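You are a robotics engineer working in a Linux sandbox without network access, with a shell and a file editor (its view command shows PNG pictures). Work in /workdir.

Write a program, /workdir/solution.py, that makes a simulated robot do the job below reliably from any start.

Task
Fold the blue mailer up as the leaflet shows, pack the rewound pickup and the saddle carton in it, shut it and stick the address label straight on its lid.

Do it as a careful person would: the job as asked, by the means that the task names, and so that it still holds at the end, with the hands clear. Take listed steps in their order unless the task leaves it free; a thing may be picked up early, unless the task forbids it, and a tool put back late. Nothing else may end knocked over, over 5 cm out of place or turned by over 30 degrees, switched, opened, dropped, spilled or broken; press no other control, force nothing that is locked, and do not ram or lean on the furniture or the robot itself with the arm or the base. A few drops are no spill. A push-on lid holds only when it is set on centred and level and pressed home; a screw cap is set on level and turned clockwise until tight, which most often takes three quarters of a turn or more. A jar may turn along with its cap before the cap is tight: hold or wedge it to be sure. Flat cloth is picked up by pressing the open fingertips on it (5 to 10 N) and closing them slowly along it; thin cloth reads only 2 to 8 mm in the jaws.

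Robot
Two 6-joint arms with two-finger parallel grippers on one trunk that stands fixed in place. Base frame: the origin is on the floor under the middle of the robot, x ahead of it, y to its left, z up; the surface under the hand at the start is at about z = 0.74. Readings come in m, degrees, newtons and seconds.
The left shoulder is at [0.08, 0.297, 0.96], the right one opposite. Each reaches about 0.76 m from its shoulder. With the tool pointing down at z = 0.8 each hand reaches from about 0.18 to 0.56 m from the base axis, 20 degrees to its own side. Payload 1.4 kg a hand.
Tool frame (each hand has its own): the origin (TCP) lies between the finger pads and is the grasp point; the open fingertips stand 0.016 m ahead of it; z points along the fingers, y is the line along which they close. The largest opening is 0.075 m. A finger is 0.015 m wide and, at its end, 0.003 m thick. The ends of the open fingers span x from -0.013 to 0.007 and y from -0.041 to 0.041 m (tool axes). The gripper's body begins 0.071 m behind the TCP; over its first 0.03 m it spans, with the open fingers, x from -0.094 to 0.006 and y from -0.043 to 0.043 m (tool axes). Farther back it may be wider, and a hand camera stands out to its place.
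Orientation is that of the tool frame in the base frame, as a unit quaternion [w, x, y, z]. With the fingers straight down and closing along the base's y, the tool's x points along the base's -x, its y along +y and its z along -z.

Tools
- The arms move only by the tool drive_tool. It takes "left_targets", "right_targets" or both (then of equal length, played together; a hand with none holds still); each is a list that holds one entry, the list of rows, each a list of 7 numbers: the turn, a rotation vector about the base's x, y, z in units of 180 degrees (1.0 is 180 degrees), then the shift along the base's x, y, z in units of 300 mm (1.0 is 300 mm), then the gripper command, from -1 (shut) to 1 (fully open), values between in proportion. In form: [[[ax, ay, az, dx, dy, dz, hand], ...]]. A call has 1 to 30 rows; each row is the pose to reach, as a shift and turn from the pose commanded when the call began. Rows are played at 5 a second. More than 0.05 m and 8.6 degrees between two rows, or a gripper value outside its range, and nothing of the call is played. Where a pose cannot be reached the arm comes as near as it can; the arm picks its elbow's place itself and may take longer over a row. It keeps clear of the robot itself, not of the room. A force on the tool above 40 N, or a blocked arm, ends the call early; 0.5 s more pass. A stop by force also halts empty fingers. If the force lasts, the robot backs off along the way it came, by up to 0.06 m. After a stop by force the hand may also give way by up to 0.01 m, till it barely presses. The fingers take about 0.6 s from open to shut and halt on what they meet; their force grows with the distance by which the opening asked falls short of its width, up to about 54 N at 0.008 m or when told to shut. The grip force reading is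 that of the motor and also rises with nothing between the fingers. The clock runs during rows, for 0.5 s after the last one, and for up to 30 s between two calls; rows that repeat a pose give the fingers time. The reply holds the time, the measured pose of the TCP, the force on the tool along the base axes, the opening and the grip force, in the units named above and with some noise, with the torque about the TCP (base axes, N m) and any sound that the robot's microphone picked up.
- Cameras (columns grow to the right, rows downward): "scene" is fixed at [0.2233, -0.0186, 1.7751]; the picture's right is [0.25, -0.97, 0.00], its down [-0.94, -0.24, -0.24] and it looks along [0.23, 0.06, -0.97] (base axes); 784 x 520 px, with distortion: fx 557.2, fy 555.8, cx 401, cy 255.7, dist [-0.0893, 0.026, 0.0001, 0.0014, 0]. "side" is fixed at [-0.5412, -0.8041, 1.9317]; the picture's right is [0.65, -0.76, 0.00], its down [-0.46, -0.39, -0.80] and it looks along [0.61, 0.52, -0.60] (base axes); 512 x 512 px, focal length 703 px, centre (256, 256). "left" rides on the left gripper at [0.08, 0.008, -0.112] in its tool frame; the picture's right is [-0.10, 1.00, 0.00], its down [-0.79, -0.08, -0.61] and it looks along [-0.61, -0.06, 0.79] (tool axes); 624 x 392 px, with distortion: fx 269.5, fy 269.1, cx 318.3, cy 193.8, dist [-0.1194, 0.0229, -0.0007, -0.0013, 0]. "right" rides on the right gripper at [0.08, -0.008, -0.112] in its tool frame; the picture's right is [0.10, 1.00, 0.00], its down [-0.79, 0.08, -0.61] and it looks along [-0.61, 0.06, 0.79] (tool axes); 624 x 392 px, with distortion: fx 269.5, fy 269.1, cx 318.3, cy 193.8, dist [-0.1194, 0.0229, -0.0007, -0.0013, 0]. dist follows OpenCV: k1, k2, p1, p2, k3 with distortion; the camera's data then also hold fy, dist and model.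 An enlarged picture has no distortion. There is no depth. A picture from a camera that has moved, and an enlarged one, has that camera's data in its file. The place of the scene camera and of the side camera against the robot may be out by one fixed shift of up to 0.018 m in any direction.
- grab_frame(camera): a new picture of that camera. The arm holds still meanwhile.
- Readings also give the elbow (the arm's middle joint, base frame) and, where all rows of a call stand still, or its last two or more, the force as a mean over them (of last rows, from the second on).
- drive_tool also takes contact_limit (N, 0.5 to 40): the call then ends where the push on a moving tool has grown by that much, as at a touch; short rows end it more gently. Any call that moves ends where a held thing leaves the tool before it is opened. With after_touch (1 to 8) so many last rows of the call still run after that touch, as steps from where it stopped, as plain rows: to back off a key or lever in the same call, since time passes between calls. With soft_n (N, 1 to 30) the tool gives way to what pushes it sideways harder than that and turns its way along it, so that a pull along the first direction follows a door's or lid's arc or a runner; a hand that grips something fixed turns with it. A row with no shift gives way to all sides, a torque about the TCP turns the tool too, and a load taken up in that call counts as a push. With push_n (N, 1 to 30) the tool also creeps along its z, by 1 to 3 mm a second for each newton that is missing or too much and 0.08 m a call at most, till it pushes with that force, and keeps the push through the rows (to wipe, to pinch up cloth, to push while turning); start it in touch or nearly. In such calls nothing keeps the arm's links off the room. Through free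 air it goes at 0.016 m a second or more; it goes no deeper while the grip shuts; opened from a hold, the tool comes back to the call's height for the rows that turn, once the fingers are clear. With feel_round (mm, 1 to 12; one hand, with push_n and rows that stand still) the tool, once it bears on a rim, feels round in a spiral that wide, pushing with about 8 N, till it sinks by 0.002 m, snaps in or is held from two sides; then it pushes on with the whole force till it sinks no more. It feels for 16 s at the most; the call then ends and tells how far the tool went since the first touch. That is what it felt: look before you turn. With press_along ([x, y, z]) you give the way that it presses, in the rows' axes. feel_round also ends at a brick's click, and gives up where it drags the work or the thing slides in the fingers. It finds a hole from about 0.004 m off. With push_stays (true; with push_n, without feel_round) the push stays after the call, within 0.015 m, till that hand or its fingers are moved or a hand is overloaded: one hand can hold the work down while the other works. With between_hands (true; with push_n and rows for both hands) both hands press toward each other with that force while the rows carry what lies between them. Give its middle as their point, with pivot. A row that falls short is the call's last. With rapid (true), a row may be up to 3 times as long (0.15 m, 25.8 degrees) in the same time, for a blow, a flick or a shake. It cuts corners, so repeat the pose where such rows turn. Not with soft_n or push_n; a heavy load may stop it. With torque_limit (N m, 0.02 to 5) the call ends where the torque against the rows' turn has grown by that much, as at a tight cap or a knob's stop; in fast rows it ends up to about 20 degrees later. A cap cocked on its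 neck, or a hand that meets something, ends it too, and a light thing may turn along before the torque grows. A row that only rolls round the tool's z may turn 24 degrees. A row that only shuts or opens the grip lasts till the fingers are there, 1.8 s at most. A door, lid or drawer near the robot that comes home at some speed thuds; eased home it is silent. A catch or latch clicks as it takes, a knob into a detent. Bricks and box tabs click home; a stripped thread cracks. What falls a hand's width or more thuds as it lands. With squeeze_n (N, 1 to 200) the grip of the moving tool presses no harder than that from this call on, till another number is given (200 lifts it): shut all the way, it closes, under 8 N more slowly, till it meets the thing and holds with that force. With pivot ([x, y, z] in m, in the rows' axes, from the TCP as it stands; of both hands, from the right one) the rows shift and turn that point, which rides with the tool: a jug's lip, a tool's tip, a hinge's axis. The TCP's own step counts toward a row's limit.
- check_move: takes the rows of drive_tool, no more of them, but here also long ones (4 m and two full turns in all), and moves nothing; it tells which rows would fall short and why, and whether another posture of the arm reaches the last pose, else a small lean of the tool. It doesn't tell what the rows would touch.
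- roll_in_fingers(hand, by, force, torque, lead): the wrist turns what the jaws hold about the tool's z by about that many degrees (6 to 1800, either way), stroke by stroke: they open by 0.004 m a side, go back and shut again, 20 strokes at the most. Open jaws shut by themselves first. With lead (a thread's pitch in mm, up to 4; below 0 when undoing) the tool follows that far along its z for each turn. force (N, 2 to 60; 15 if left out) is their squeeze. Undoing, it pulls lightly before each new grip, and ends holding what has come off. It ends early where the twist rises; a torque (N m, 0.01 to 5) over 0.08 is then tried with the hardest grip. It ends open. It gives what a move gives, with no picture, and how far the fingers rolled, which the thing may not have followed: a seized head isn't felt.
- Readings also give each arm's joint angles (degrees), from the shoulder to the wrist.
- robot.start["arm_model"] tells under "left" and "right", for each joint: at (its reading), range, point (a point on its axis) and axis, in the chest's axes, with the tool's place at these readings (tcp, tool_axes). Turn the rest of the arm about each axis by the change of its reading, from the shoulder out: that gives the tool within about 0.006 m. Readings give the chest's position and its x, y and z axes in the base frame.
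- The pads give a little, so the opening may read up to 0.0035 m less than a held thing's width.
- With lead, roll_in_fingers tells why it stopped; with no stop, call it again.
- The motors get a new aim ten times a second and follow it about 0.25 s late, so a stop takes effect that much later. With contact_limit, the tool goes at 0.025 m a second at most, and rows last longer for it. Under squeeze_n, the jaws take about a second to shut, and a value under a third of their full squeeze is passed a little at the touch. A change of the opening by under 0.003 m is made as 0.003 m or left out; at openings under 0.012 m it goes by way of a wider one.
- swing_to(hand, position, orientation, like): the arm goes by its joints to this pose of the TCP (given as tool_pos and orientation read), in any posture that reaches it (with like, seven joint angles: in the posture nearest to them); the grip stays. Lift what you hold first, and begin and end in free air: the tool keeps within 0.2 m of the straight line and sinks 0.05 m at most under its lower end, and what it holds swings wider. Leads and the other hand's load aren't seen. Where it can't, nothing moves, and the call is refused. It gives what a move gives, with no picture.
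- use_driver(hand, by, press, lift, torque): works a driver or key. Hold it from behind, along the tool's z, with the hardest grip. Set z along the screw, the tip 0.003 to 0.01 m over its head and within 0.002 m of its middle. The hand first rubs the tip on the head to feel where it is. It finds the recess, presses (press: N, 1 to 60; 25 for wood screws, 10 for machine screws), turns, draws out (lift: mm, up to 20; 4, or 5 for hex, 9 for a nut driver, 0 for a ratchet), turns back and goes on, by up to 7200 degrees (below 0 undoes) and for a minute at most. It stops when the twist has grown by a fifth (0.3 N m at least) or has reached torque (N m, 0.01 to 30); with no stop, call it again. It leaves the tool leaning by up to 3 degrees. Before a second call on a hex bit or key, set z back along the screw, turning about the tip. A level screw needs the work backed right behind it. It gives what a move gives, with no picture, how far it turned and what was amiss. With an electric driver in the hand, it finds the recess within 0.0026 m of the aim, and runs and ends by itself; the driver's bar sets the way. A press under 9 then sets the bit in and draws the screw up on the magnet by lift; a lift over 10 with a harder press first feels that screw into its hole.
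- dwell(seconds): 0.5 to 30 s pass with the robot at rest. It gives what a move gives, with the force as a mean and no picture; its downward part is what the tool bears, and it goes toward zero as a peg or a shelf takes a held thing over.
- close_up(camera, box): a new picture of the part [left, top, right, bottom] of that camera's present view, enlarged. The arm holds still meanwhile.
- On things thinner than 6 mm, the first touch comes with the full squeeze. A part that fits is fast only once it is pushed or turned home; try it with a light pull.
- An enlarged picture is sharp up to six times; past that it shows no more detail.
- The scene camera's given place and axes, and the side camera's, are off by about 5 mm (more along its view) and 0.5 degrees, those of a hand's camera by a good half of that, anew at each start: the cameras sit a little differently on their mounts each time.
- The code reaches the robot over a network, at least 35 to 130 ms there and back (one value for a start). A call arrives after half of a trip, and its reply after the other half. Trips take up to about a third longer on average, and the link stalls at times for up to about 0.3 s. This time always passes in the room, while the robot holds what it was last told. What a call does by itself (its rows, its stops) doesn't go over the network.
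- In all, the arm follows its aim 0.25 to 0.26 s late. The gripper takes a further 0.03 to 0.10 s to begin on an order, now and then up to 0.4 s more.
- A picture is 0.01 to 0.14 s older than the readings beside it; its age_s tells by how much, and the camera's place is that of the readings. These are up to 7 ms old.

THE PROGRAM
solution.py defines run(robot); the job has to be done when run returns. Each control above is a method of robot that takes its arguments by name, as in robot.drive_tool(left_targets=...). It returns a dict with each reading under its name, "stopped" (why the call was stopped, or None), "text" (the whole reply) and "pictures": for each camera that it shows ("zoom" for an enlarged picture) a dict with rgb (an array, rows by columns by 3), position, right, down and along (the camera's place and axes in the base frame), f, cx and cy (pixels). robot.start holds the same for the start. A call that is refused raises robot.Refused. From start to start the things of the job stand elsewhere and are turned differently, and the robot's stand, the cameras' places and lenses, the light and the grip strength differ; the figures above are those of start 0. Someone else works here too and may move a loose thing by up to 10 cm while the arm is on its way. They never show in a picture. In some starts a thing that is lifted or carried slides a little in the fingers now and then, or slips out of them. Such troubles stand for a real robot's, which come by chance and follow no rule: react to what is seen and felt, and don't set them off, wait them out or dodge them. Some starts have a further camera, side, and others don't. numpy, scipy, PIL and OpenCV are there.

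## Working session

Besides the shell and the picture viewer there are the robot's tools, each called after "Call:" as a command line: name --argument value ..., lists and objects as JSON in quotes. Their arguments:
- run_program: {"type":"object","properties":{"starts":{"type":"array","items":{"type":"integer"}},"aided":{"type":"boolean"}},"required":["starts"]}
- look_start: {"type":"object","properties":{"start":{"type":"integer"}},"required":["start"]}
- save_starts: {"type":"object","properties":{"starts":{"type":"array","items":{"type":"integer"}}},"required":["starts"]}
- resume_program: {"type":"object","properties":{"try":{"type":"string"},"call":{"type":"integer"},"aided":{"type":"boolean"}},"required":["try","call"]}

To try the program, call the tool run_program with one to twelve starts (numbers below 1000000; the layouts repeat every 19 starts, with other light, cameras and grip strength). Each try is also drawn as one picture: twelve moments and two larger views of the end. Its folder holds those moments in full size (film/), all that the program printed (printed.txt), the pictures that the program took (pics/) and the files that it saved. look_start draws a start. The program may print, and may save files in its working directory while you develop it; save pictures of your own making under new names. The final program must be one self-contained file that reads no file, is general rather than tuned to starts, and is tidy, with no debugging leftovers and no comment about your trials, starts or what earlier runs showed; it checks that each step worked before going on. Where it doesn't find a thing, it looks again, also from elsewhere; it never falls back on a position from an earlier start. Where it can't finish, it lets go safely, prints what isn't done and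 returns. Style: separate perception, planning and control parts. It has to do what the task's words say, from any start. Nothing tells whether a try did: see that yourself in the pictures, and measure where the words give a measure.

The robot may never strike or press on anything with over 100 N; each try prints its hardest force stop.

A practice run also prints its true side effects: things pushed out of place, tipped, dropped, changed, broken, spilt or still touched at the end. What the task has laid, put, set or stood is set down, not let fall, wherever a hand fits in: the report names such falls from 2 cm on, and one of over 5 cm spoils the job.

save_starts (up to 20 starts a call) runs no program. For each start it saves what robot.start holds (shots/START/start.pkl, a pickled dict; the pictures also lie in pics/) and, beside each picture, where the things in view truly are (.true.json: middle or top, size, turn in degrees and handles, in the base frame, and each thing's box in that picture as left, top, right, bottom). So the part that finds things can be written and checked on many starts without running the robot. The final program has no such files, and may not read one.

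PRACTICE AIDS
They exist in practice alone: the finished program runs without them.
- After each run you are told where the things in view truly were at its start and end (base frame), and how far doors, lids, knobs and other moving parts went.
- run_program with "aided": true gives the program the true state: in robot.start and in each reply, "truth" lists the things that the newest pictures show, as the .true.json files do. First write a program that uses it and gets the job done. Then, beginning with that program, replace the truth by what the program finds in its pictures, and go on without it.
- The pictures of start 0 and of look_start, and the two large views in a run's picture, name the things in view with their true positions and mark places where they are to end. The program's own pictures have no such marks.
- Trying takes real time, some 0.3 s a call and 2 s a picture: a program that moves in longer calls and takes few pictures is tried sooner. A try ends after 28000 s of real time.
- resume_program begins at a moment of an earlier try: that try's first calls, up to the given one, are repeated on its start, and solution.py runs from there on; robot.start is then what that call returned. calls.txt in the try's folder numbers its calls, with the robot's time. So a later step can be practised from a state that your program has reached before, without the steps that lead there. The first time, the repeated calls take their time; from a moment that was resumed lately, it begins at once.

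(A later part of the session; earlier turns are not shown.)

```bash
cd /workdir; sed -n 1,420p src/55_strokes.py
```

```text
# ======================================================================================
# Planning: the strokes that fold the card
# ======================================================================================

def all_attitudes():
    """The hand's axes for every lean up to 72 degrees and every roll."""
    leans = [np.eye(3)] + [turn((cos(way), sin(way), 0), 12 * ring) for ring in range(1, 7)
                           for way in np.arange(0, 360, 360 / (8, 12, 18, 24, 36, 36)[ring - 1])]
    return np.array([lean @ turn(Z, roll) @ DOWN for lean in leans for roll in np.arange(0, 360, 22.5)])


ATTITUDES = all_attitudes()
LEANS = np.degrees(np.arccos(-ATTITUDES[:, 2, 2]))
LIFT_OPENING = 44.0
TUCK_FOLD = 120.0
PIN_FORCE, DRAG = 22.0, 1.2
LATCH_FORCES = (10, 15, 20, 25, 30)
LABEL_FREE, LABEL_DROOP, LABEL_HOVER = 71.0, 4.0, 30.0
OUTER, INNER = -1, 1
CAMERA, SIGHT = np.array([80.0, 0, -128]), unit((-0.35, 0, 0.94))
TIP_BALLS = HAND_BALLS[HAND_BALLS[:, 2] > -50]


def tip_poses(mailer, point, *normals):
    """Poses of the shut fingers whose tip rests, at a point, on planes with these normals."""
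    axes = mailer.frame[:3, :3] @ ATTITUDES
    return pose(point + sum((np.abs(normal @ axes) @ (6.5, 3, 0))[:, None] * normal for normal in normals), axes)


def grip_axes(panel, slope, slant, sign):
    """Axes, in the flat blank's frame, of a hand that meets a panel's free edge.

    The fingers close across a plane that rises from the crease at the slope, and slant within that plane."""
    back = turn(Z, slant) @ PANELS[panel].outward
    return turn(PANELS[panel].axis, slope) @ np.c_[np.cross(back, sign * Z), sign * Z, -back]


def grip_pose(mailer, panel, tip, slant, sign):
    """The fingers on both faces of a panel, their tips at a point of the flat blank."""
    return mailer.panel_frames()[panel] @ pose((*tip, CARD / 2), grip_axes(panel, 0, slant, sign))


def push_stop(mailer, panel, point, force=0.0, gap=0.0, face=OUTER, finger=0, opening=0.0, touch=(), attitudes=ATTITUDES,
              flank=8.0, **more):
    """One finger (1 or -1), or both shut (0), on a face of a panel, the tip over a point of the flat blank.

    Where the finger leans past the panel's edge, its flank bears on that edge instead, which is avoided beyond some millimetres."""
    frame, outline, axes = mailer.panel_frames()[panel], PANELS[panel], mailer.frame[:3, :3] @ attitudes
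    centres, radii = np.split(TIP_BALLS[finger * TIP_BALLS[:, 1] >= 0], [3], 1)
    balls = centres @ np.swapaxes(frame[:3, :3].T @ axes, 1, 2)
    beside = np.maximum(((balls[..., :2] + point) @ outline.normals.T - outline.limits).max(-1), 0)
    reach = np.sqrt(np.maximum(radii.T ** 2 - beside ** 2, 0))
    depths = np.where((reach > 0) | (radii.T < 1.6), reach - face * balls[..., 2], -np.inf)
    depth = depths.max(1)
    heights = CARD / 2 + face * (CARD / 2 + gap + depth)
    places = apply(frame, np.c_[np.tile(point, (len(depth), 1)), heights]) - finger * opening / 2 * axes[:, :, 1]
    stop = Stop(pose(places, axes), mailer, opening, -face * force * frame[:3, 2], (panel, *touch), toward=-face * frame[:3, 2], **more)
    stop.cost += 1.7 * (1 + attitudes[:, 2, 2]) + ((depth - depths[:, radii[:, 0] < 2].max(1)) / flank) ** 2
    return stop


def pad_stop(mailer, ear, point, lean, slant, sign, below=0.0, beyond=0.0, press=0.0, lift=0.0, opening=LIFT_OPENING, speed=30):
    """The end of the outer finger's pad at a point of an ear's underside, or below it or farther in."""
    frame = mailer.panel_frames()[ear]
    along = -frame[:3, :3] @ PANELS[ear].outward
    axes = mailer.frame[:3, :3] @ grip_axes(ear, 90 - lean, slant, sign)
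    at = apply(frame, (*point, 0)) + beyond * along - below * Z
    at[2] = max(at[2], mailer.frame[2, 3] + 3 * sin(lean) + 6 * abs(sin(slant)))
    return Stop(pose(at + sign * axes[:, 1] * opening / 2, axes), mailer, opening, press * along + lift * frame[:3, 2],
                ("table", ear), speed=speed, toward=frame[:3, 2])


def pry_stroke(mailer, ear, edge, slant, sign):
    """Press a finger's pad against the cut edge of an ear that lies on the table and draw it up by friction."""
    def stop(angle, **more):
        return pad_stop(mailer.folded({ear: max(angle, mailer.angles[ear])}), ear, edge, 7, slant, sign, **more)

    take = [stop(0, below=-22, beyond=-6, speed=50), stop(0, below=9, beyond=-6, lift=-3.5),
            stop(0, below=9, beyond=5, press=7, lift=-3.5), stop(0, below=9, beyond=5, press=7, lift=-3)]
    there = [stop(42 * part, beyond=5, press=7, lift=1.5 + part, speed=10 + 15 * part) for part in (0.1, 0.3, 0.5, 0.75, 1)]
    leave = stop(42, beyond=-10, speed=60)
    leave.mailer = mailer.sprung_back({ear: 30})
    return take, there, [leave]


def scoop_stroke(mailer, ear, edge, tip, slope, slant, sign):
    """Bring a finger under the edge of an ear that stands a little off the table, slide in and grip it."""
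    def stop(angle, lean, slanted, point=edge, **more):
        return pad_stop(mailer.folded({ear: max(angle, mailer.angles[ear])}), ear, point, lean, slanted * slant, sign, **more)

    stops = [stop(0, 12, 0.3, below=-20, beyond=-9, speed=50), stop(0, 12, 0.3, below=9, beyond=-9, lift=-1.5),
             stop(0, 12, 0.3, below=9, beyond=2, press=4.5, lift=-1.5)]
    stops += [stop(part * slope, 12 + (78 - slope) * (part - 0.25) / 0.75, part, below=4, beyond=4 * part + 2, press=5 - 3 * part, lift=1)
              for part in (0.4, 0.55, 0.7, 0.85, 1)]
    stops.append(stop(slope, 90 - slope, 1, tip, opening=16))
    stops[-1].ignore, state = (ear,), stops[-1].mailer
    return stops + [Stop(grip_pose(state, ear, tip, slant, sign), state, 0, touch=("table", ear), ignore=(ear,), speed=25)]


def hold_down(mailer, wall, angle, opening):
    """The force with which a hand that turns a wall has to keep the base on the table."""
    return -Z * (0 if opening else 0.7 + mailer.torque(wall, angle) / 80)


def ear_grip(mailer, wall, side, tip, slant, sign):
    """Makes the stops of a hand that holds a wall's ear; the ear may be bent to any angle that leaves it room."""
    s, w, ear = SIDE[side], 1 if wall == "back" else -1, f"{side} {wall} ear"

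    def stop(angle, opening=0.0, back=0.0, bends=np.arange(0, 61, 7.5), speed=45):
        bends = np.array([bend for bend in bends if 43.5 * sin(bend - 4) * -cos(angle) < 3.5 * sin(angle)] or [0])
        poses = [grip_pose(mailer.folded({wall: angle, ear: bend}), ear, (s * tip[0], w * tip[1]), s * w * slant, sign)
                 @ pose(-back * Z) for bend in bends]
        return Stop(poses, mailer.folded({wall: angle}), opening, hold_down(mailer, wall, angle, opening),
                    ("table", wall, f"{side} wing"), (ear,), bends ** 2 / 2500, speed)
    return stop


def turn_and_leave(stop, mailer, wall, ear, first, top):
    """Turn a gripped wall to an angle; then back to where it will rest, and let go."""
    rested = mailer.sprung_back({wall: top}, held=True).folded({ear: min(mailer.angles[ear], 8)})
    rest, bend = rested.angles[wall], mailer.angles[ear] / 2
    there = [stop(angle) for angle in np.linspace(first, top, 2 + int((top - first) / 13))[1:-1]] + [stop(top, bends=[-6 if top < 120 else 0])]
    back = [stop(angle, speed=60) for angle in np.linspace(top, rest, 5)[1:]]
    for part, share in zip(back, (0.75, 0.5, 0.25, 0)):
        part.force = share * there[-1].force - (1 - share) * 0.7 * Z
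    leave = [stop(rest, 26, away, np.maximum(bend + np.array([-15, -7, 0, 7]), 0), 60) for away in (0, 22, 45)]
    leave[-1].mailer = rested
    return there, back + leave


def raise_stroke(mailer, wall, side, top, tip, slope, slant, sign):
    """Scoop up an ear and turn its wall up by it: the stops to take hold, to turn, and to leave."""
    s, w, ear = SIDE[side], 1 if wall == "back" else -1, f"{side} {wall} ear"
    take = scoop_stroke(mailer, ear, (s * 127.5, w * 76), (s * tip[0], w * tip[1]), slope, s * w * slant, sign)
    mailer = mailer.sprung_back({ear: slope})
    return take, *turn_and_leave(ear_grip(mailer, wall, side, tip, slant, sign), mailer, wall, ear, mailer.angles[wall], top)


def regrip_stroke(mailer, wall, side, top, tip, ahead, slant, sign):
    """Grip the ear of a half-raised wall, the hand some degrees ahead of the wall, and turn the wall on."""
    ear, stop = f"{side} {wall} ear", ear_grip(mailer, wall, side, tip, slant, sign)
    first, bends = mailer.angles[wall] + ahead, np.maximum(mailer.angles[ear] + np.array([-15, -7, 0, 7]), 0)
    take = [stop(first, opening, away, bends) for opening, away in ((48, 45), (48, 22), (48, 0), (0, 0))]
    for part in take[:-1]:
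        part.mailer = mailer
        part.poses[:, :3, 3] += stop(mailer.angles[wall], bends=bends[:1]).pose[:3, 3] - take[-1].pose[:3, 3]
    return take, *turn_and_leave(stop, mailer, wall, ear, first, top)


def edge_hold_stroke(mailer, panel, angles, tip, depth, slant, sign, press):
    """Grip a raised panel, which brings some creases to these angles, just to have a hold on the mailer."""
    def stop(opening, away, state, press=0.0):
        axes = grip_pose(held, panel, tip, slant, sign)[:3, :3]
        return Stop(pose(grip_pose(state, panel, tip, slant, sign)[:3, 3], axes) @ pose(-away * Z), state, opening,
                    -Z * press, ("table", "tuck", *(name for name in PANELS if PANELS[name].parent == panel)), (panel,))

    held = mailer.folded(angles)
    opened = [stop(44, part * depth, mailer) for part in (0, 0.5, 1)]
    return opened[::-1] + [stop(0, 0, held)], [stop(0, 0, held, press)], [stop(0, 0, held)] + opened


def tipped(mailer, tilt=None):
    """The mailer rocked back until it lies on its lid, with its base and front wall in the air; or part of the way."""
    back = mailer.angles["back"] - (0 if mailer.angles["base"] > 10 else 3)
    return mailer.folded({"back": back, "base": back if tilt is None else tilt})


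def tip_stroke(mailer, along):
    """Press the half-raised lid down to the table, where it stays."""
    def press(share, gap=0.0):
        return push_stop(tipped(mailer, share * tipped(mailer).angles["base"]), "lid", (along, 135), gap=gap, face=INNER, speed=45,
                         touch=("table", "back"))
    return [press(0, 14), press(0)], [press(share) for share in (0.3, 0.6, 0.9)], [press(1, 25)]


def lay_stroke(mailer, along, first, top, slant, sign):
    """Grip the front wall of the tipped mailer, the fingers at some slope, and lay the base down with that wall upright."""
    def stop(tilt, slope, opening=0.0, away=0.0, state=None):
        held = mailer.folded({"base": tilt, "front": slope - tilt})
        grip = grip_pose(held, "front", (along, -91), slant, sign)
        grip[:3, 3] = grip_pose(state or held, "front", (along, -91), slant, sign)[:3, 3]
        return Stop(grip @ pose(-away * Z), state or held, opening, -Z * (0 if opening else 0.5 + (slope - tilt) / 40),
                    ("table", "front", *EARS["front"]), () if opening else ("front",), speed=60)

    mailer = tipped(mailer)
    tilt, rested = mailer.angles["base"], mailer.sprung_back({"front": top}).folded({"base": 0, "back": mailer.angles["back"] + 3})
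    take = [stop(tilt, first, opening, away, mailer) for opening, away in ((56, 42), (56, 20), (56, 0), (0, 0))]
    there = [stop(tilt * (1 - share), first + share * (top - first)) for share in (0.25, 0.5, 0.75, 1)]
    return take, there, [stop(0, 76), stop(0, 76, 50, 0, rested), stop(0, 76, 50, 30, rested)]


def front_stroke(mailer, along):
    """Push the half-raised front wall right over."""
    def push(angle, load=1.0, gap=0.0, reach=46):
        return push_stop(mailer.folded({"front": angle}), "front", (along, -HALF_DEPTH - reach), load * mailer.torque("front", angle) / reach,
                         gap, touch=EARS["front"], speed=45)

    now, rest = mailer.angles["front"], mailer.sprung_back({"front": FULL_FOLD}, held=True).angles["front"]
    there = [push(angle) for angle in (60, 76, 92, 108, 124, 137, 147) if angle > now + 4]
    return [push(now, 0, 12).above(45), push(now, 0, 12), push(now, 0)], there, [push(130, 0.6), push(112, 0.3), push(95, 0), push(rest, 0, 10)]


def flatten_stroke(mailer, side):
    """Press a bent ear of the half-raised front wall back, since it would prop that wall up."""
    ear, front = f"{side} front ear", mailer.angles["front"]

    def push(angle, give=0.0, force=0.0, gap=0.0):
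        return push_stop(mailer.folded({ear: angle, "front": front - give}), ear, (SIDE[side] * 116, -80), force, gap, INNER,
                         touch=("table", "front"), flank=2.0, speed=45)

    now = mailer.angles[ear]
    return [push(now, gap=14)], [push(now, gap=2), push(now / 2, 3, 0.5), push(-7, 8, 1.2)], [push(5, 6), push(5, 6, gap=14)]


def ear_stroke(mailer, wall, side):
    """Push the ear of a raised wall right round while the other hand holds that wall."""
    ear, point = f"{side} {wall} ear", (SIDE[side] * 114, 76 if wall == "back" else -76)

    def push(angle, load=0.0, gap=0.0):
        return push_stop(mailer.folded({ear: angle}), ear, point, load * mailer.torque(ear, angle) / 34, gap, touch=("table", "base"), flank=2.0, speed=55)

    now = mailer.angles[ear]
    there = [push(angle, load) for angle, load in ((22, 2), (48, 1.5), (74, 1), (98, 1), (120, 1), (138, 1), (152, 1)) if angle > now + 5]
    return [push(now, 0, 13)], [push(now, 0, 2)] + there, [push(130, 0.5), push(105, 0.1), push(88, 0, 3), push(88, 0, 14)]


def side_creases(side):
    return [f"{side} {part}" for part in ("outer", "top", "inner")]


def side_parts(side):
    return [*side_creases(side), f"{side} front ear", f"{side} back ear"]


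def flap_stop(mailer, side, sign, part, reach, wall, hem, lean, opening=0.0, inward=0.0, up=0.0, gap=0.0, speed=35):
    """The inner finger on a side flap's inner wall, or the outer finger on its outer wall; the fingers close across the creases."""
    s, (outer, top, inner), panel = SIDE[side], side_creases(side), f"{side} {part}"
    ears = [f"{side} {wall} ear" for wall in EARS]
    angles = {outer: wall, top: min(hem, 90), inner: hem - 90} | dict.fromkeys(ears, wall)
    state = mailer.folded({name: max(angle, mailer.angles[name]) for name, angle in angles.items()})
    attitudes = np.array([grip_axes(outer, 90 - lean, s * slant, sign) for slant in range(-40, 11, 10)])
    stop = push_stop(state, panel, (PANELS[panel].hinge[0] + s * reach, 0), 0, gap, OUTER, sign if panel == inner else -sign, opening,
                     ("table", outer, top, inner), attitudes, speed=speed, ignore=(outer, top, inner, *ears) if panel == outer else ())
    stop.force = mailer.direction(-s * inward, 0, up)
    return stop


def stand_stroke(mailer, side, sign):
    """Get a finger under a side flap while the mailer is tilted, lift it until its outer wall stands, and bend its top crease."""
    stop = functools.partial(flap_stop, mailer, side, sign, "inner")
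    take = [stop(75, 18, 0, 56, gap=25), stop(40, 18, 0, 58, gap=9)]
    there = [stop(40, wall, hem, 60, 0, inward, up) for wall, hem, inward, up in (
        (24, 12, 0.5, 1), (42, 10, 1, 1), (62, 10, 1, 0.5), (80, 10, 1.5, 0), (92, 25, 4, -1), (92, 50, 3, -2), (92, 72, 1.5, -2.5), (92, 90, 0, -2.5))]
    back = [stop(40, wall, hem, 60, gap=gap, speed=60) for wall, hem, gap in ((86, 66, 0), (70, 52, 0), (50, 42, 12))]
    return take, there, back


def tilting(hold, side):
    """The stop of a hand that holds the mailer as at another, but with one side of it lifted off the table."""
    edge = hold.mailer.frame @ pose((-SIDE[side] * HALF_WIDTH, 0, 0))
    return Stop(edge @ pose(5 * Z, turn(Y, -SIDE[side] * 8)) @ inverse(edge) @ hold.pose, hold.mailer, 0, 0.5 * Z, speed=30)


def roll_stroke(mailer, side, sign):
    """Back a side flap's outer wall with one finger, curl the flap over the ears with the other, and pinch it home."""
    outer, top, inner = side_creases(side)
    stop = functools.partial(flap_stop, mailer.folded({wall: max(mailer.angles[wall], 86) for wall in EARS}), side, sign)
    if mailer.angles[top] + mailer.angles[inner] < 75:
        take = [stop("inner", 24, 0, 0, 60, 20, gap=14), stop("inner", 24, 0, 0, 60, 20)]
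        lift = [stop("inner", 24, 68, 55, 60, 30, 1, -0.5), stop("inner", 24, 84, 68, 56, 38, 1.5, -1)]
    else:
        take = [stop("outer", 44, 0, 0, 60, 54, gap=14), stop("outer", 44, 0, 0, 60, 54)]
        lift = [stop("outer", 44, 72, 0, 60, 46, 2.5)]
    curl = [stop("outer", *row) for row in ((38, 90, 80, 48, 40, 2, -2), (38, 90, 92, 32, 44, 2, -3), (36, 90, 104, 16, 48, 2, -3),
                                            (33, 90, 122, 0, 44, 0, -3), (28, 90, 145, 0, 31, -1, -2), (27, 90, 165, 0, 20, 0, 0),
                                            (27, 90, 180, 0, 10, 0, 1))]
    curl[-1].peak = -LATCH_FORCES[2] * Z
    leave = [stop("outer", 25, 90, 180, 0, 40, gap=15).above(height) for height in (0, 62)]
    leave[1].mailer = leave[1].mailer.folded({outer: 54, top: 50, inner: 58})
    return take, lift + curl, leave


def seat_stroke(mailer, side):
    """Press down on the top of a rolled wall, the breadth of the fingertips across it."""
    steep, mailer = LEANS < 40, mailer.folded(dict.fromkeys(side_creases(side), 90))
    poses = tip_poses(mailer, mailer.point(SIDE[side] * (HALF_WIDTH - 4.5), 0, LID_TOP + 1), Z)[steep]

    def stop(up, force=0.0):
        return Stop(pose(up * Z) @ poses, mailer, 0, -force * Z, side_parts(side), cost=12 * ATTITUDES[steep, 0, 1] ** 2 + LEANS[steep] / 30, speed=30)

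    return [stop(45), stop(10)], [stop(0, force) for force in (4, 12, 20, 28, 28)], [stop(0), stop(45)]


def lid_hold_stroke(mailer, side, slant, sign, first, last):
    """Grip the lid across a flat wing, the fingers slanting so that their heel stays clear of the tuck, and turn the back wall by it."""
    def hold(back, gripped):
        angles = {"back": gripped, "lid": max(mailer.angles["lid"], 0)}
        return edge_hold_stroke(mailer.folded({"back": back}), "lid", angles, (SIDE[side] * 59, 155), 70, slant, sign, 5)

    gripped = min(first + 15, last)
    return hold(first, gripped)[0], hold(gripped, gripped)[1] + hold(last, last)[1], hold(last, last)[2]


def tuck_stroke(mailer, along):
    """Push the tuck over while the other hand holds the lid."""
    def push(angle, load=1.0, gap=0.0, reach=40):
        return push_stop(mailer.folded({"tuck": angle}), "tuck", (along, LID_END + reach), load * mailer.torque("tuck", angle) / reach,
                         gap, touch=("lid",), flank=3.0, speed=55)

    now, rest = mailer.angles["tuck"], mailer.sprung_back({"tuck": TUCK_FOLD}, held=True).angles["tuck"]
    there = [push(angle) for angle in np.linspace(12, TUCK_FOLD, 8) if angle > now + 4]
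    return [push(now, 0, 13)], [push(now, 0, 2)] + there, [push(98, 0.6), push(80, 0.3), push(rest, 0), push(rest, 0, 14)]


def wing_stroke(mailer, side):
    """Push a wing of the upright lid right round; while its crease is new and stiff, low down so that the lid gives little."""
    wing = f"{side} wing"

    def push(angle, load=0.0, gap=0.0, lid=0.0):
        state = mailer.folded({wing: angle, "lid": mailer.angles["lid"] + lid})
        x, y = (np.interp(angle + 4 * now, (45, 95), ends) for ends in ((105, 109), (141, 155)))
        return push_stop(state, wing, (SIDE[side] * x, y), load * mailer.torque(wing, angle) / (x - 72), gap, touch=("lid",), flank=2.0, speed=55)

    now = mailer.angles[wing]
    course = ((22, 1, 5), (45, 1, 8), (70, 1, 5), (95, 1, 0), (118, 1, -3), (138, 1, -4), (155, 1, -5))
    there = [push(angle, load, 0, lid) for angle, load, lid in course if angle > now + 5]
    return [push(now, 0, 13)], [push(now, 0, 2)] + there, [push(132, 0.5), push(108, 0.1), push(88, 0, 3), push(88, 0, 14)]


def shut_stroke(mailer, leaning, slant, sign):
    """Wedge lid and tuck between the fingers, lower them until the tuck is behind the front wall, and press the lid home.

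    The tuck is bent no further than it must be, since its spring is what keeps the lid shut."""
    def stop(lid, lean, depth, opening, press=0.0, down=0.0, gap=0.0):
        frame = mailer.folded({"lid": lid}).panel_frames()["lid"]
        behind, across = apply(frame, (0, LID_END - depth, -gap)), mailer.direction(0, -cos(leaning * lean), -sin(leaning * lean))
        _, along, inside = apply(inverse(frame), behind + opening * across) - (0, LID_END, CARD)
        tuck = np.clip(np.degrees(np.arctan2(inside, along)), min(mailer.angles["tuck"], 90), 180) if inside > 0 else 90
        back = turn(across, slant) @ np.cross(across, mailer.direction(1, 0))
        axes = np.c_[np.cross(back, sign * across), sign * across, -back]
        return Stop(pose(behind + across * opening / 2 + 6 * abs(sin(slant)) * back, axes), mailer.folded({"lid": lid, "tuck": tuck}),
                    opening, press * frame[:3, 2] - down * Z, ("lid", "tuck", "front"), speed=32, toward=frame[:3, 2])

    now = mailer.angles["lid"]
    take = [stop(now, now / 2, *row) for row in ((-44, 48, 0, 0, 11), (-16, 48, 0, 0, 11), (4, 47, 0, 2, 10), (14, 42, 0, 3, 5), (25, 37, 0, 3.5))]
    lower = [stop(*row) for row in ((14, 6, 27, 36, 2, 3), (28, 14, 30, 35, 3, 2), (42, 22, 32, 35, 3, 1), (56, 29, 34, 34, 3), (68, 34, 35, 34, 3), (76, 36, 35, 35, 3))
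             if row[0] > now + 5]
    home = [stop(*row) for row in ((76, 22, 34, 42, 3), (78, 8, 31, 52, 3), (84, 0, 28, 60, 3), (96, 0, 26, 60, 8))]
    return take, lower + home, [stop(90, 0, 26, 60), stop(90, 0, 26, 60, gap=25)]


def spots_near(x, y, xs, ys):
    """Places to hold the card down, each with a cost for its distance from the best."""
    return [(a, b, np.hypot(a - x, b - y) / 30) for a in xs for b in ys]


def ear_spots(wall, side):
    s, w = SIDE[side], 1 if wall == "back" else -1
    return spots_near(-s * 10, w * 10, [-s * x for x in (10, 35, 50)], [w * y for y in (-15, 10)])


def pry_ways(ear):
    side, wall = ear.split()[:2]
    edge = (SIDE[side] * 127.5, 76 if wall == "back" else -76)
    return [Way(side, abs(slant) / 10, pry_stroke, ear, edge, slant, sign, spots=ear_spots(wall, side), pushes=True)
            for slant in (0, 20, -20) for sign in (1, -1)]


def raise_ways(mailer):
    return [Way(hand, (100 - top) / 10, raise_stroke, "back", hand, top, (109, 88), 45, slant, SIDE[hand],
                spots=ear_spots("back", hand), lifts=f"{hand} back ear")
            for hand in HANDS for top in (100, 88) for slant in (31, 34)]


def tip_ways(mailer):
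    return [Way(hand, 0, tip_stroke, SIDE[hand] * 45) for hand in HANDS]


def lay_ways(mailer):
    return [Way(hand, (first - 60) / 25 + (100 - top) / 40 + slant / 40, lay_stroke, SIDE[hand] * 32, first, top, SIDE[hand] * slant, sign)
            for hand in HANDS for first in (60, 76) for top in (100, 90) for slant in (0, 22) for sign in (1, -1)]


def base_spots(hand):
    return spots_near(0, 15, [-SIDE[hand] * x for x in (0, 15, 30, 45)], (10, 30))


def flatten_ways(mailer, side):
    return [Way(side, 0, flatten_stroke, side, spots=base_spots(side), pushes=True)]


def front_ways(mailer):
    return [Way(hand, along / 60, front_stroke, SIDE[hand] * along, spots=base_spots(hand)) for hand in HANDS for along in (22, 40)]


def overfold_ways(mailer):
    return [Way(hand, ahead / 25 + mailer.angles[f"{OTHER[hand]} back ear"] / 10, regrip_stroke, "back", hand, 143, (111, 85), ahead, slant, -SIDE[hand],
                spots=spots_near(-SIDE[hand] * 120, 0, [-SIDE[hand] * x for x in (120, 135, 165)], (-30, 0)))
            for hand in HANDS for ahead in (12, 22) for slant in (55, 59)]


def ear_ways(mailer, wall, side):
    """The wall is held a little short of upright, or its ear would dig into the side flap."""
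    holds = front_hold_ways(mailer, OTHER[side], 12, 83) if wall == "front" else tuck_hold_ways(mailer, OTHER[side], 84)
    return [Way(side, 0, ear_stroke, wall, side, holds=holds, pushes=True)]


def stand_ways(mailer, side):
    return [Way(side, 0, stand_stroke, side, sign, holds=front_hold_ways(mailer, OTHER[side], 12, 92), tilts=True) for sign in (1, -1)]


def roll_ways(mailer, side):
    """Unless a wall is upright, its ears are in the way. The front wall nearly stays so by itself, the back wall only once a side is rolled."""
    hand = OTHER[side]
    rolled = mailer.angles[f"{hand} inner"] > 70 or mailer.angles[f"{side} outer"] > 80
    holds = front_hold_ways(mailer, hand, 10, 89) if rolled else lid_hold_ways(mailer, hand, 88)
    return [Way(side, 0, roll_stroke, side, sign, holds=holds) for sign in (1, -1)]


def seat_ways(mailer, side):
```

View /workdir/runs/117_start109/film.png

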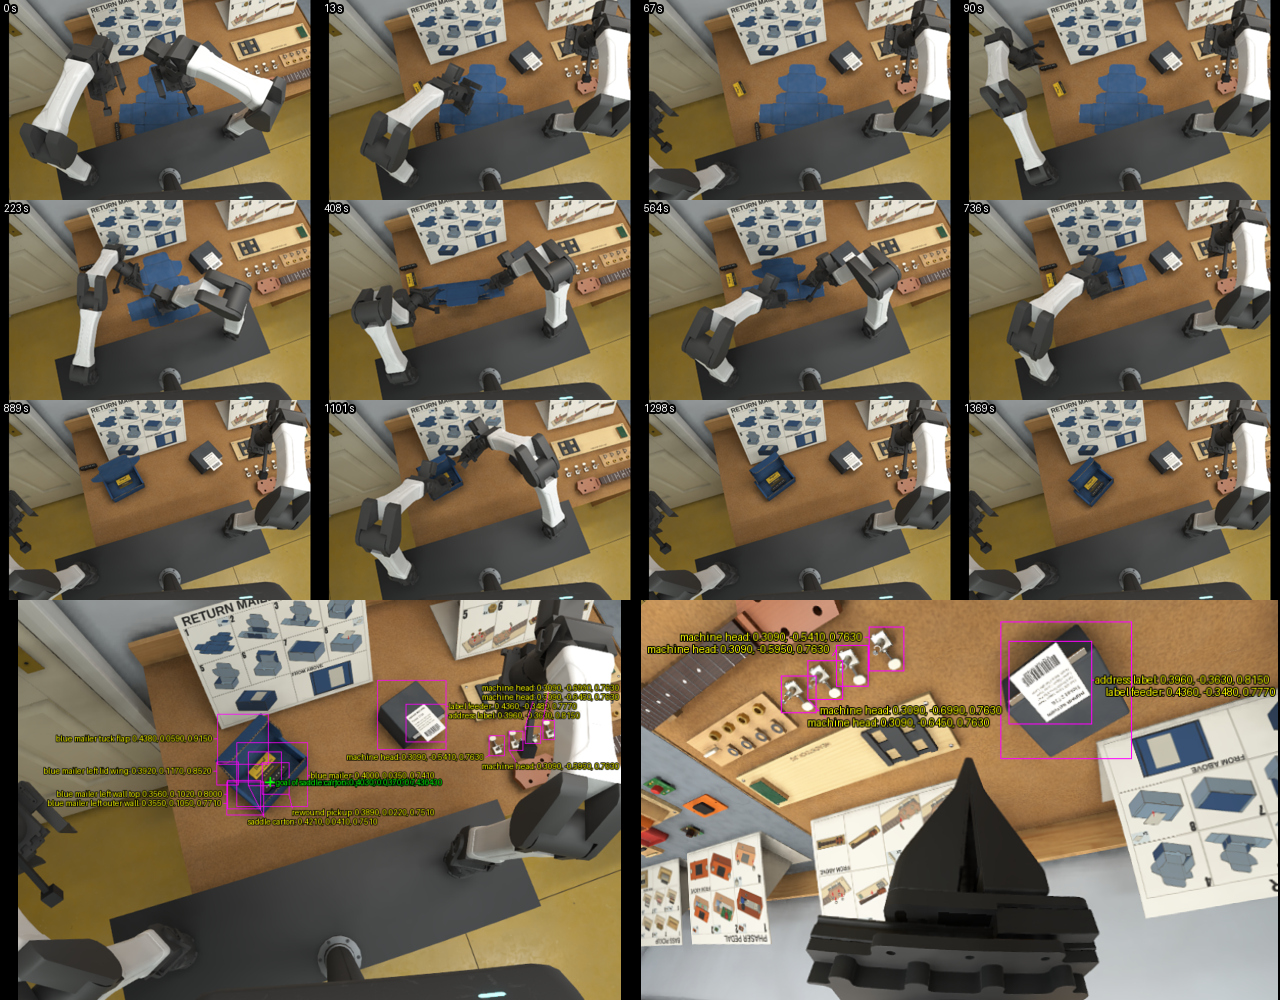

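View /workdir/runs/117_start102/film.png

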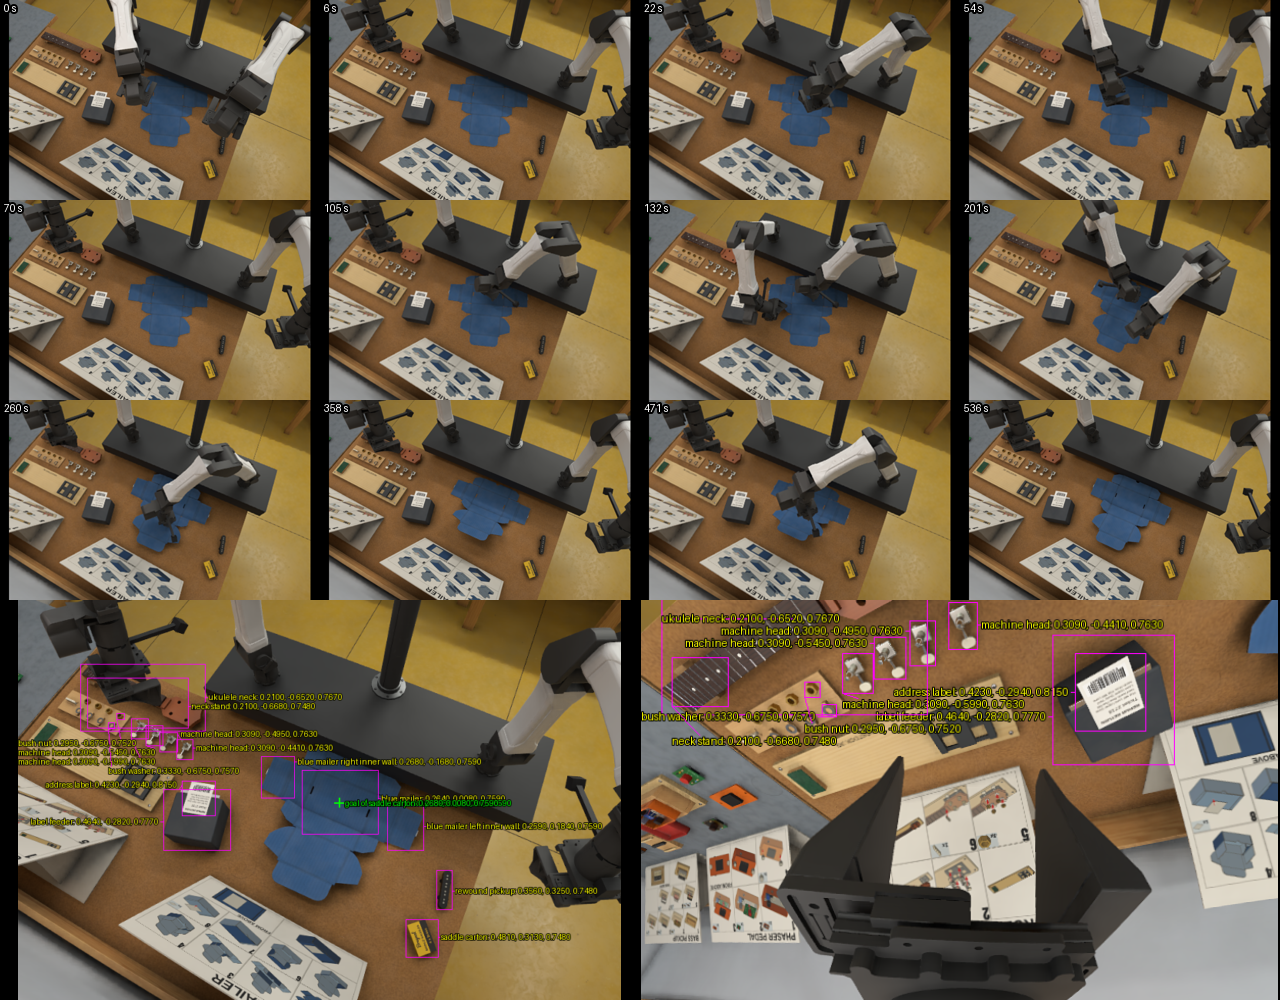

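```bash
cd /workdir; sed -n 420,640p src/55_strokes.py; tail -62 runs/117_start109/calls.txt | cut -c1-150; ls runs/117_start109/pics | tail -40 | tr '\n' ' '
```

```text
def seat_ways(mailer, side):
    return [Way(side, 0, seat_stroke, side, holds=front_hold_ways(mailer, OTHER[side], 5, 89))]


def front_hold_ways(mailer, hand, press=0.7, angle=None):
    return [Way(hand, 0.3 + abs(slant - 20) / 50, edge_hold_stroke, "front", {"front": angle or np.clip(mailer.angles["front"], 76, 89)},
                (SIDE[hand] * 30, -93), 42, SIDE[hand] * slant, sign, press) for slant in (0, 22, 38) for sign in (1, -1)]


def tuck_hold_ways(mailer, hand, back):
    return [Way(hand, slant / 60, edge_hold_stroke, "tuck", {"back": back}, (SIDE[hand] * 32, LID_END + 28), 42, -SIDE[hand] * slant, sign, 8)
            for slant in (22, 40, 58) for sign in (1, -1)]


def lid_hold_ways(mailer, hand, back):
    s = SIDE[hand]
    return [Way(hand, abs(slant - 56) / 40, lid_hold_stroke, hand, -s * slant, sign, mailer.angles["back"], back)
            for slant, sign in ((40, -s), (52, -s), (64, -s), (74, s), (82, s))]


def tuck_ways(mailer):
    return [Way(hand, along / 60, tuck_stroke, SIDE[hand] * along, holds=lid_hold_ways(mailer, OTHER[hand], mailer.angles["back"]), pushes=True)
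            for hand in HANDS for along in (-10, 10, 35)]


def wing_ways(mailer, side):
    return [Way(side, 0, wing_stroke, side, holds=front_hold_ways(mailer, OTHER[side], 12), pushes=True)]


def shut_ways(mailer):
    return [Way(hand, abs(slant) / 15 + 4 * (1 - leaning), shut_stroke, leaning, slant, sign, pushes=True)
            for hand in HANDS for leaning in (1, 0.8) for slant in (0, 15, -15) for sign in (1, -1)]


def ear_hold_stroke(mailer, wall, side, slant, sign):
    """Scoop up the ear of a flat wall just to have a hold on the mailer."""
    take = raise_stroke(mailer, wall, side, 0, (105, 80), 45, slant, sign)[0]
    held = take[-1]
    leave = [held] + [Stop(held.pose @ pose(-away * Z), held.mailer, 18, touch=held.touch, ignore=held.ignore) for away in (0, 20, 45)]
    leave[-1].mailer = mailer.sprung_back({f"{side} {wall} ear": 45})
    return take, [], leave


def holding_ways(mailer):
    """Ways to take hold of the mailer in order to slide it."""
    ways = []
    for hand, (wall, angle) in itertools.product(HANDS, ((wall, mailer.angles[wall]) for wall in EARS)):
        s = SIDE[hand]
        if angle < 12:
            ways += [Way(hand, 3 + 2 * (wall == "front") + abs(slant) / 30, ear_hold_stroke, wall, hand, slant, s, spots=ear_spots(wall, hand),
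                         lifts=f"{hand} {wall} ear") for slant in (0, 20, -15)]
        elif wall == "front" and angle > 32:
            ways += front_hold_ways(mailer, hand)
    return ways


def carry(stop, goal):
    """Stops that slide the mailer to another place, against its drag, while the hand holds it as at this stop."""
    start = stop.mailer.frame
    count = int(np.ceil(np.linalg.norm((goal - start)[:2, 3]) / 50 + np.linalg.norm(turn_between(start, goal)) / 14 - 0.01))
    stops = [stop.at(blend(start, goal, (i + 1) / count)) for i in range(count)]
    for before, after in zip([stop] + stops, stops):
        after.force += DRAG * unit((after.pose - before.pose)[:3, 3])
    return stops


def thing_stop(mailer, name, frame, pitch, roll, apart, up, opening, speed=55, leans=(0,)):
    """The fingers across a thing's width, or some way above that. Fingers that lean to one side tilt the thing as they shut."""
    grips = np.array([pose((0, 0, 6), turn(X, lean) @ turn(Y, pitch) @ turn(Z, roll) @ DOWN) for lean in leans])
    stop = Stop(pose(up * Z) @ frame @ grips, mailer, min(SIZES[name][1] + opening, 72), speed=speed, cost=np.square(leans) / 16,
                touch=("table", "base", "front", "back", "lid", "tuck"), ignore=(name,))
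    stop.apart = apart
    return stop


def pick_stroke(mailer, name, start, pitch, roll):
    stop = functools.partial(thing_stop, mailer, name, start, pitch, roll, True, leans=(0, 4, -4, 8, -8))
    return [stop(55, 30), stop(25, 30), stop(0, 30, 40), stop(0, -7, 30)], [stop(22, -7)], []


def transfer_stroke(mailer, name, start, pitch, roll, goal):
    """Grip a thing, lift it, lower it at a goal and leave it.

    Into the box it goes from over the walls, and a little in front of its goal, clear of what is behind that."""
    def stop(up, opening, speed=55, ahead=0.0):
        return thing_stop(mailer, name, pose(mailer.direction(0, -ahead * in_box)) @ goal, pitch, roll, not in_box, up, opening, speed)

    in_box = np.linalg.norm(goal[:3, 3] - mailer.point(0, 0)) < 60
    take, lift, _ = pick_stroke(mailer, name, start, pitch, roll)
    lower = [stop(up, -7, ahead=6) for up in ((72, 36, 7) if in_box else (22, 8))]
    lower[0].by_route = True
    return take, lift + lower + [stop(-1, -7, 20)], [stop(0, 4, 20), stop(35, 4), stop(75, 4)]


def pick_ways(name, start):
    return [Way(hand, abs(pitch) / 30, pick_stroke, name, start, pitch, roll) for hand in HANDS for roll in (0, 180) for pitch in (0, 14, -14, 26, -26, 38, -38)]


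def transfer_ways(picks, goals):
    """Ways to take a thing to one of some (pose, cost) goals after one of some ways to pick it up."""
    return [Way(pick.hand, pick.cost + cost, transfer_stroke, *pick.details, goal @ pose(axes=turn(Z, flip)))
            for pick in picks for goal, cost in goals for flip in (0, 180)]


def berths(mailer, name):
    """Where a thing is set down in the box, as (pose, cost); tilted a little for the hand to clear the lid."""
    rows = {"carton": ((23, 17), (23, 23)), "pickup": ((-15, 4), (-13, 8))}[name]
    return [(mailer.frame @ pose((0, y, CARD + SIZES[name][1] / 2 * sin(tilt)), turn(X, tilt)), i / 2) for i, (y, tilt) in enumerate(rows)]


def packing_ways(mailer, name, picks):
    return transfer_ways(picks, berths(mailer, name))


def label_stop(mailer, label, grip, tip, opening=0.0, away=0.0, speed=40):
    """The fingers, at a slope and a slant, on the near end of a label; their tips at a point in the frame where it lies."""
    slope, slant, sign = grip
    across = turn(X, -slope) @ Z
    back = turn(across, slant) @ turn(X, -slope) @ -Y
    axes = np.c_[np.cross(back, sign * across), sign * across, -back]
    return Stop(label @ pose(tip + (away + 6 * abs(sin(slant))) * back, axes), mailer, opening, touch=("lid",), ignore=("feeder",), speed=speed)


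def peel_stroke(mailer, label, grip):
    """Grip the end of the label that overhangs the feeder, and peel the label off."""
    def stop(lifted, *more, up=0.0):
        stop = label_stop(mailer, label, grip, (0, lifted - 40, up) - (lifted - 16) * turn(X, -grip[0]) @ Y, *more)
        stop.apart = True
        return stop

    return [stop(25, 52, 45), stop(25, 52, 20), stop(25, 52), stop(25, 0, 0, 25)], [stop(45), stop(65), stop(80)], [stop(80, up=45)]


def hanging_label(slope, up):
    """The pose, in the mailer's frame, of the label at a slope with its far end some way above where that is to be stuck."""
    return pose(np.add(LABEL_ON_LID, (0, 40, up)), turn(X, -slope)) @ pose(-40 * Y)


def stick_stroke(mailer, grip, amiss=np.eye(4)):
    """Set the far end of the held label on the lid, lower the rest about it, and draw the fingers out.

    Amiss is how the label is off its expected place in the fingers."""
    def stop(slope, *more, up=0.0):
        chord, label = LABEL_FREE * (1 - 0.1 * np.radians(hanging - slope) ** 2), hanging_label(slope, up)
        flat = mailer.frame @ label @ inverse(label @ amiss) @ pose(LABEL_ON_LID)
        return label_stop(mailer, flat, grip, (0, 40, up) - chord * turn(X, -slope) @ Y, *more)

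    hanging = grip[0] + LABEL_DROOP
    there = [stop(slope) for slope in np.linspace(hanging, 12, 5)]
    return [stop(hanging, up=LABEL_HOVER), stop(hanging, up=6)], there, [stop(12, 8, away) for away in (0, 14, 28, 50)]


def look_stroke(mailer, target, side):
    """The hand's camera looks at a point of the mailer, at best from a given side."""
    axes, askew = mailer.frame[:3, :3] @ ATTITUDES, np.degrees(np.arccos(-ATTITUDES @ SIGHT @ unit(side)))
    return [Stop(pose(mailer.point(*target) - axes @ (CAMERA + 245 * SIGHT), axes), mailer, cost=askew ** 2 / 100)], [], []


def press_stroke(mailer, spots, pitch, roll):
    """Press on the lid at some spots (x, y, the fingers' opening), one after the other."""
    def stop(x, y, opening, up, force=0.0):
        axes = turn(X, pitch) @ turn(Z, roll) @ DOWN
        return Stop(mailer.frame @ pose((x, y, LID_TOP + up + 6 * abs(sin(pitch))), axes), shut, opening, -force * Z, ("lid", "tuck"), speed=60)

    shut = mailer.folded({"lid": 91, "tuck": 89})
    presses = [stop(*spot, *press) for spot in spots for press in ((9,), (0, 4), (0, 10), (0, 10), (9,))]
    return [stop(*spots[0], 60)], presses, [stop(*spots[-1], 60)]


def peel_ways(label):
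    return [Way("right", abs(slope - 42) / 10 + abs(slant) / 20, peel_stroke, label, (slope, slant, sign))
            for slope in (36, 45, 54) for slant in (0, 20, -20) for sign in (1, -1)]


def stick_ways(mailer, peels):
    return [Way("right", peel.cost, stick_stroke, peel.details[1], spots=spots_near(20, 18, (5, 20), (10, 25))) for peel in peels]


def press_ways(mailer, spots):
    return [Way(hand, abs(pitch) / 20 + (hand == "right"), press_stroke, spots, pitch, roll) for hand in HANDS for pitch in (0, 15, 28) for roll in (90, -90)]


def lying_flat(mailer):
    return [name for name in PANELS if abs(mailer.panel_frames()[name][2, 2]) > 0.995]


def pin_stop(mailer, spots, aside=0.0):
    """The stop of a hand that holds the card down, at best leaning aside (along X) by some degrees; spots are (x, y, cost)."""
    steep = LEANS < 50
    leaning = 2.7 * ((ATTITUDES[steep, :2, 2] + (sin(aside), 0)) ** 2).sum(1) * (3 if aside else 1)
    cost = np.concatenate([leaning + extra for _, _, extra in spots])
    poses = np.concatenate([tip_poses(mailer, mailer.point(x, y, LID_TOP if mailer.angles["lid"] > 80 else CARD), Z)[steep] for x, y, _ in spots])
    return Stop(poses, mailer, 0, -PIN_FORCE * Z, ("table", *lying_flat(mailer)), cost=cost, speed=30)


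def plan_pin(arm, room, stop, states, others):
    """Choose a pinning pose that is clear of the other arm and of the mailer in all its states."""
    order = np.argsort(stop.cost)
    best = np.inf
    for first in range(0, len(order), 400):
        chosen = order[first:first + 400]
        if stop.cost[chosen[0]] > best:
            break
        cost = rate(arm, room, stop, chosen, others)
        for state in states:
            chosen, cost = chosen[np.isfinite(cost)], cost[np.isfinite(cost)]
            cost = np.maximum(cost, rate(arm, room, Stop(stop.poses, state, stop.opening, touch=stop.touch), chosen, None))
        cost += stop.cost[chosen]
        if cost.min(initial=np.inf) < best:
            best, stop.pose = cost.min(), stop.poses[chosen[cost.argmin()]]
    return best


555 1240.7 s drive_tool
556 1240.8 s grab_frame
557 1244.8 s drive_tool
558 1246.7 s drive_tool
559 1250.7 s drive_tool
560 1250.7 s grab_frame
561 1252.7 s drive_tool
562 1253.5 s drive_tool
563 1254.2 s drive_tool
564 1255.0 s drive_tool
565 1255.8 s drive_tool
566 1256.6 s drive_tool
567 1257.6 s drive_tool
568 1258.3 s drive_tool
569 1259.3 s drive_tool
570 1260.0 s drive_tool
571 1261.0 s drive_tool
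572 1261.8 s drive_tool
573 1262.7 s drive_tool
574 1267.3 s dwell
575 1268.4 s drive_tool
576 1270.4 s drive_tool
577 1270.4 s grab_frame
578 1274.1 s drive_tool
579 1277.7 s drive_tool
580 1280.8 s drive_tool
581 1284.3 s dwell
582 1284.3 s grab_frame
583 1291.3 s drive_tool
584 1294.6 s drive_tool
585 1298.3 s drive_tool
586 1298.3 s grab_frame
587 1298.7 s close_up
588 1303.5 s drive_tool
589 1303.5 s grab_frame
590 1309.8 s drive_tool
591 1313.4 s drive_tool
592 1317.0 s drive_tool
593 1317.2 s grab_frame
594 1317.6 s close_up
595 1325.0 s drive_tool
596 1325.0 s grab_frame
597 1328.7 s drive_tool
598 1330.3 s drive_tool
599 1332.8 s drive_tool
600 1332.9 s grab_frame
601 1336.6 s drive_tool
602 1336.6 s grab_frame
603 1341.2 s drive_tool
604 1344.5 s drive_tool
605 1346.5 s drive_tool
606 1349.9 s drive_tool
607 1350.0 s grab_frame
608 1350.3 s close_up
609 1355.0 s drive_tool
610 1355.1 s grab_frame
611 1359.6 s drive_tool
612 1363.0 s drive_tool
613 1364.7 s drive_tool
614 1368.1 s drive_tool
615 1368.2 s grab_frame
616 1368.6 s close_up
593_right.json 593_right.png 597_right.json 597_right.png 602_right.json 602_right.png 605_left.json 605_left.png 609_right.json 609_right.png 626_right.json 626_right.png 631_left.json 631_left.png 636_scene.json 636_scene.png 637_zoom.json 637_zoom.png 639_left.json 639_left.png 643_scene.json 643_scene.png 644_zoom.json 644_zoom.png 646_left.json 646_left.png 650_left.json 650_left.png 652_left.json 652_left.png 657_scene.json 657_scene.png 658_zoom.json 658_zoom.png 660_left.json 660_left.png 665_scene.json 665_scene.png 666_zoom.json 666_zoom.png 
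```

```bash
cd /workdir; cat dev/off.py; cat dev/mk.sh dev/full.py; ls dev; sed -n 1,200p dev/dev*.py | head -220; cat runs/117_start102/calls.txt | sed -n 40,140p | cut -c1-110 | paste - - | column -t -s$'\t' | cut -c1-200
```

```text
# offline use: from off import *
import os,glob
_src=''.join(open(f).read() for f in sorted(glob.glob('/workdir/src/*.py'))+['/workdir/dev/harness.py','/workdir/dev/job.py'])
exec(compile(_src,'all','exec'),globals())
def load(path):
    o=Un(open('/workdir/runs/'+path,'rb')).load()
    return o
def job(path):
    j,n,truth=load(path); j.truth=truth; return j
#!/bin/bash
cd /workdir; cat src/*.py dev/harness.py dev/job.py "$@" > solution.py; python3 -m py_compile solution.py; date +%T
def run(robot):
    watchdog(3600); do(Job(robot))
a1.py
a2.py
a3.py
a4.py
a5.py
a6.py
a7.py
a8.py
a9.py
b1.py
b2.py
b3.py
b4.py
b5.py
b6.py
blank.png
c1.py
c2.py
c3.py
cal.py
cal9.pkl
d1.py
dry.py
e1.py
e10.py
e11.py
e12.py
e13.py
e14.py
e15.py
e16.py
e17.py
e18.py
e19.py
e2.py
e20.py
e21.py
e22.py
e23.py
e24.py
e24d.py
e25.py
e26.py
e27.py
e28.py
e29.py
e3.py
e30.py
e31.py
e32.py
e33.py
e34.py
e35.py
e36.py
e37.py
e38.py
e39.py
e4.py
e40.py
e41.py
e42.py
e5.py
e6.py
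e7.py
e8.py
e9.py
ed.py
fake.py
full.py
geom0.py
harness.py
job.py
layouts.pkl
leaf1.png
leaf2.png
lib0.py
lib1.py
lib2.py
lib3.py
mk.sh
mont.py
off.py
out.sh
r.py
rooms.pkl
sc0.png
sc1.png
sc2.png
sc3.png
sc4.png
sv.py
t1.py
t10.py
t2.py
t3.py
t4.py
t5.py
t6.py
t7.py
t8.py
t9.py
v.png
v1.py
v2.py
v3.py
v4.py
vw.py
x.pysed: can't read dev/dev*.py: No such file or directory
bash: column: command not found
```

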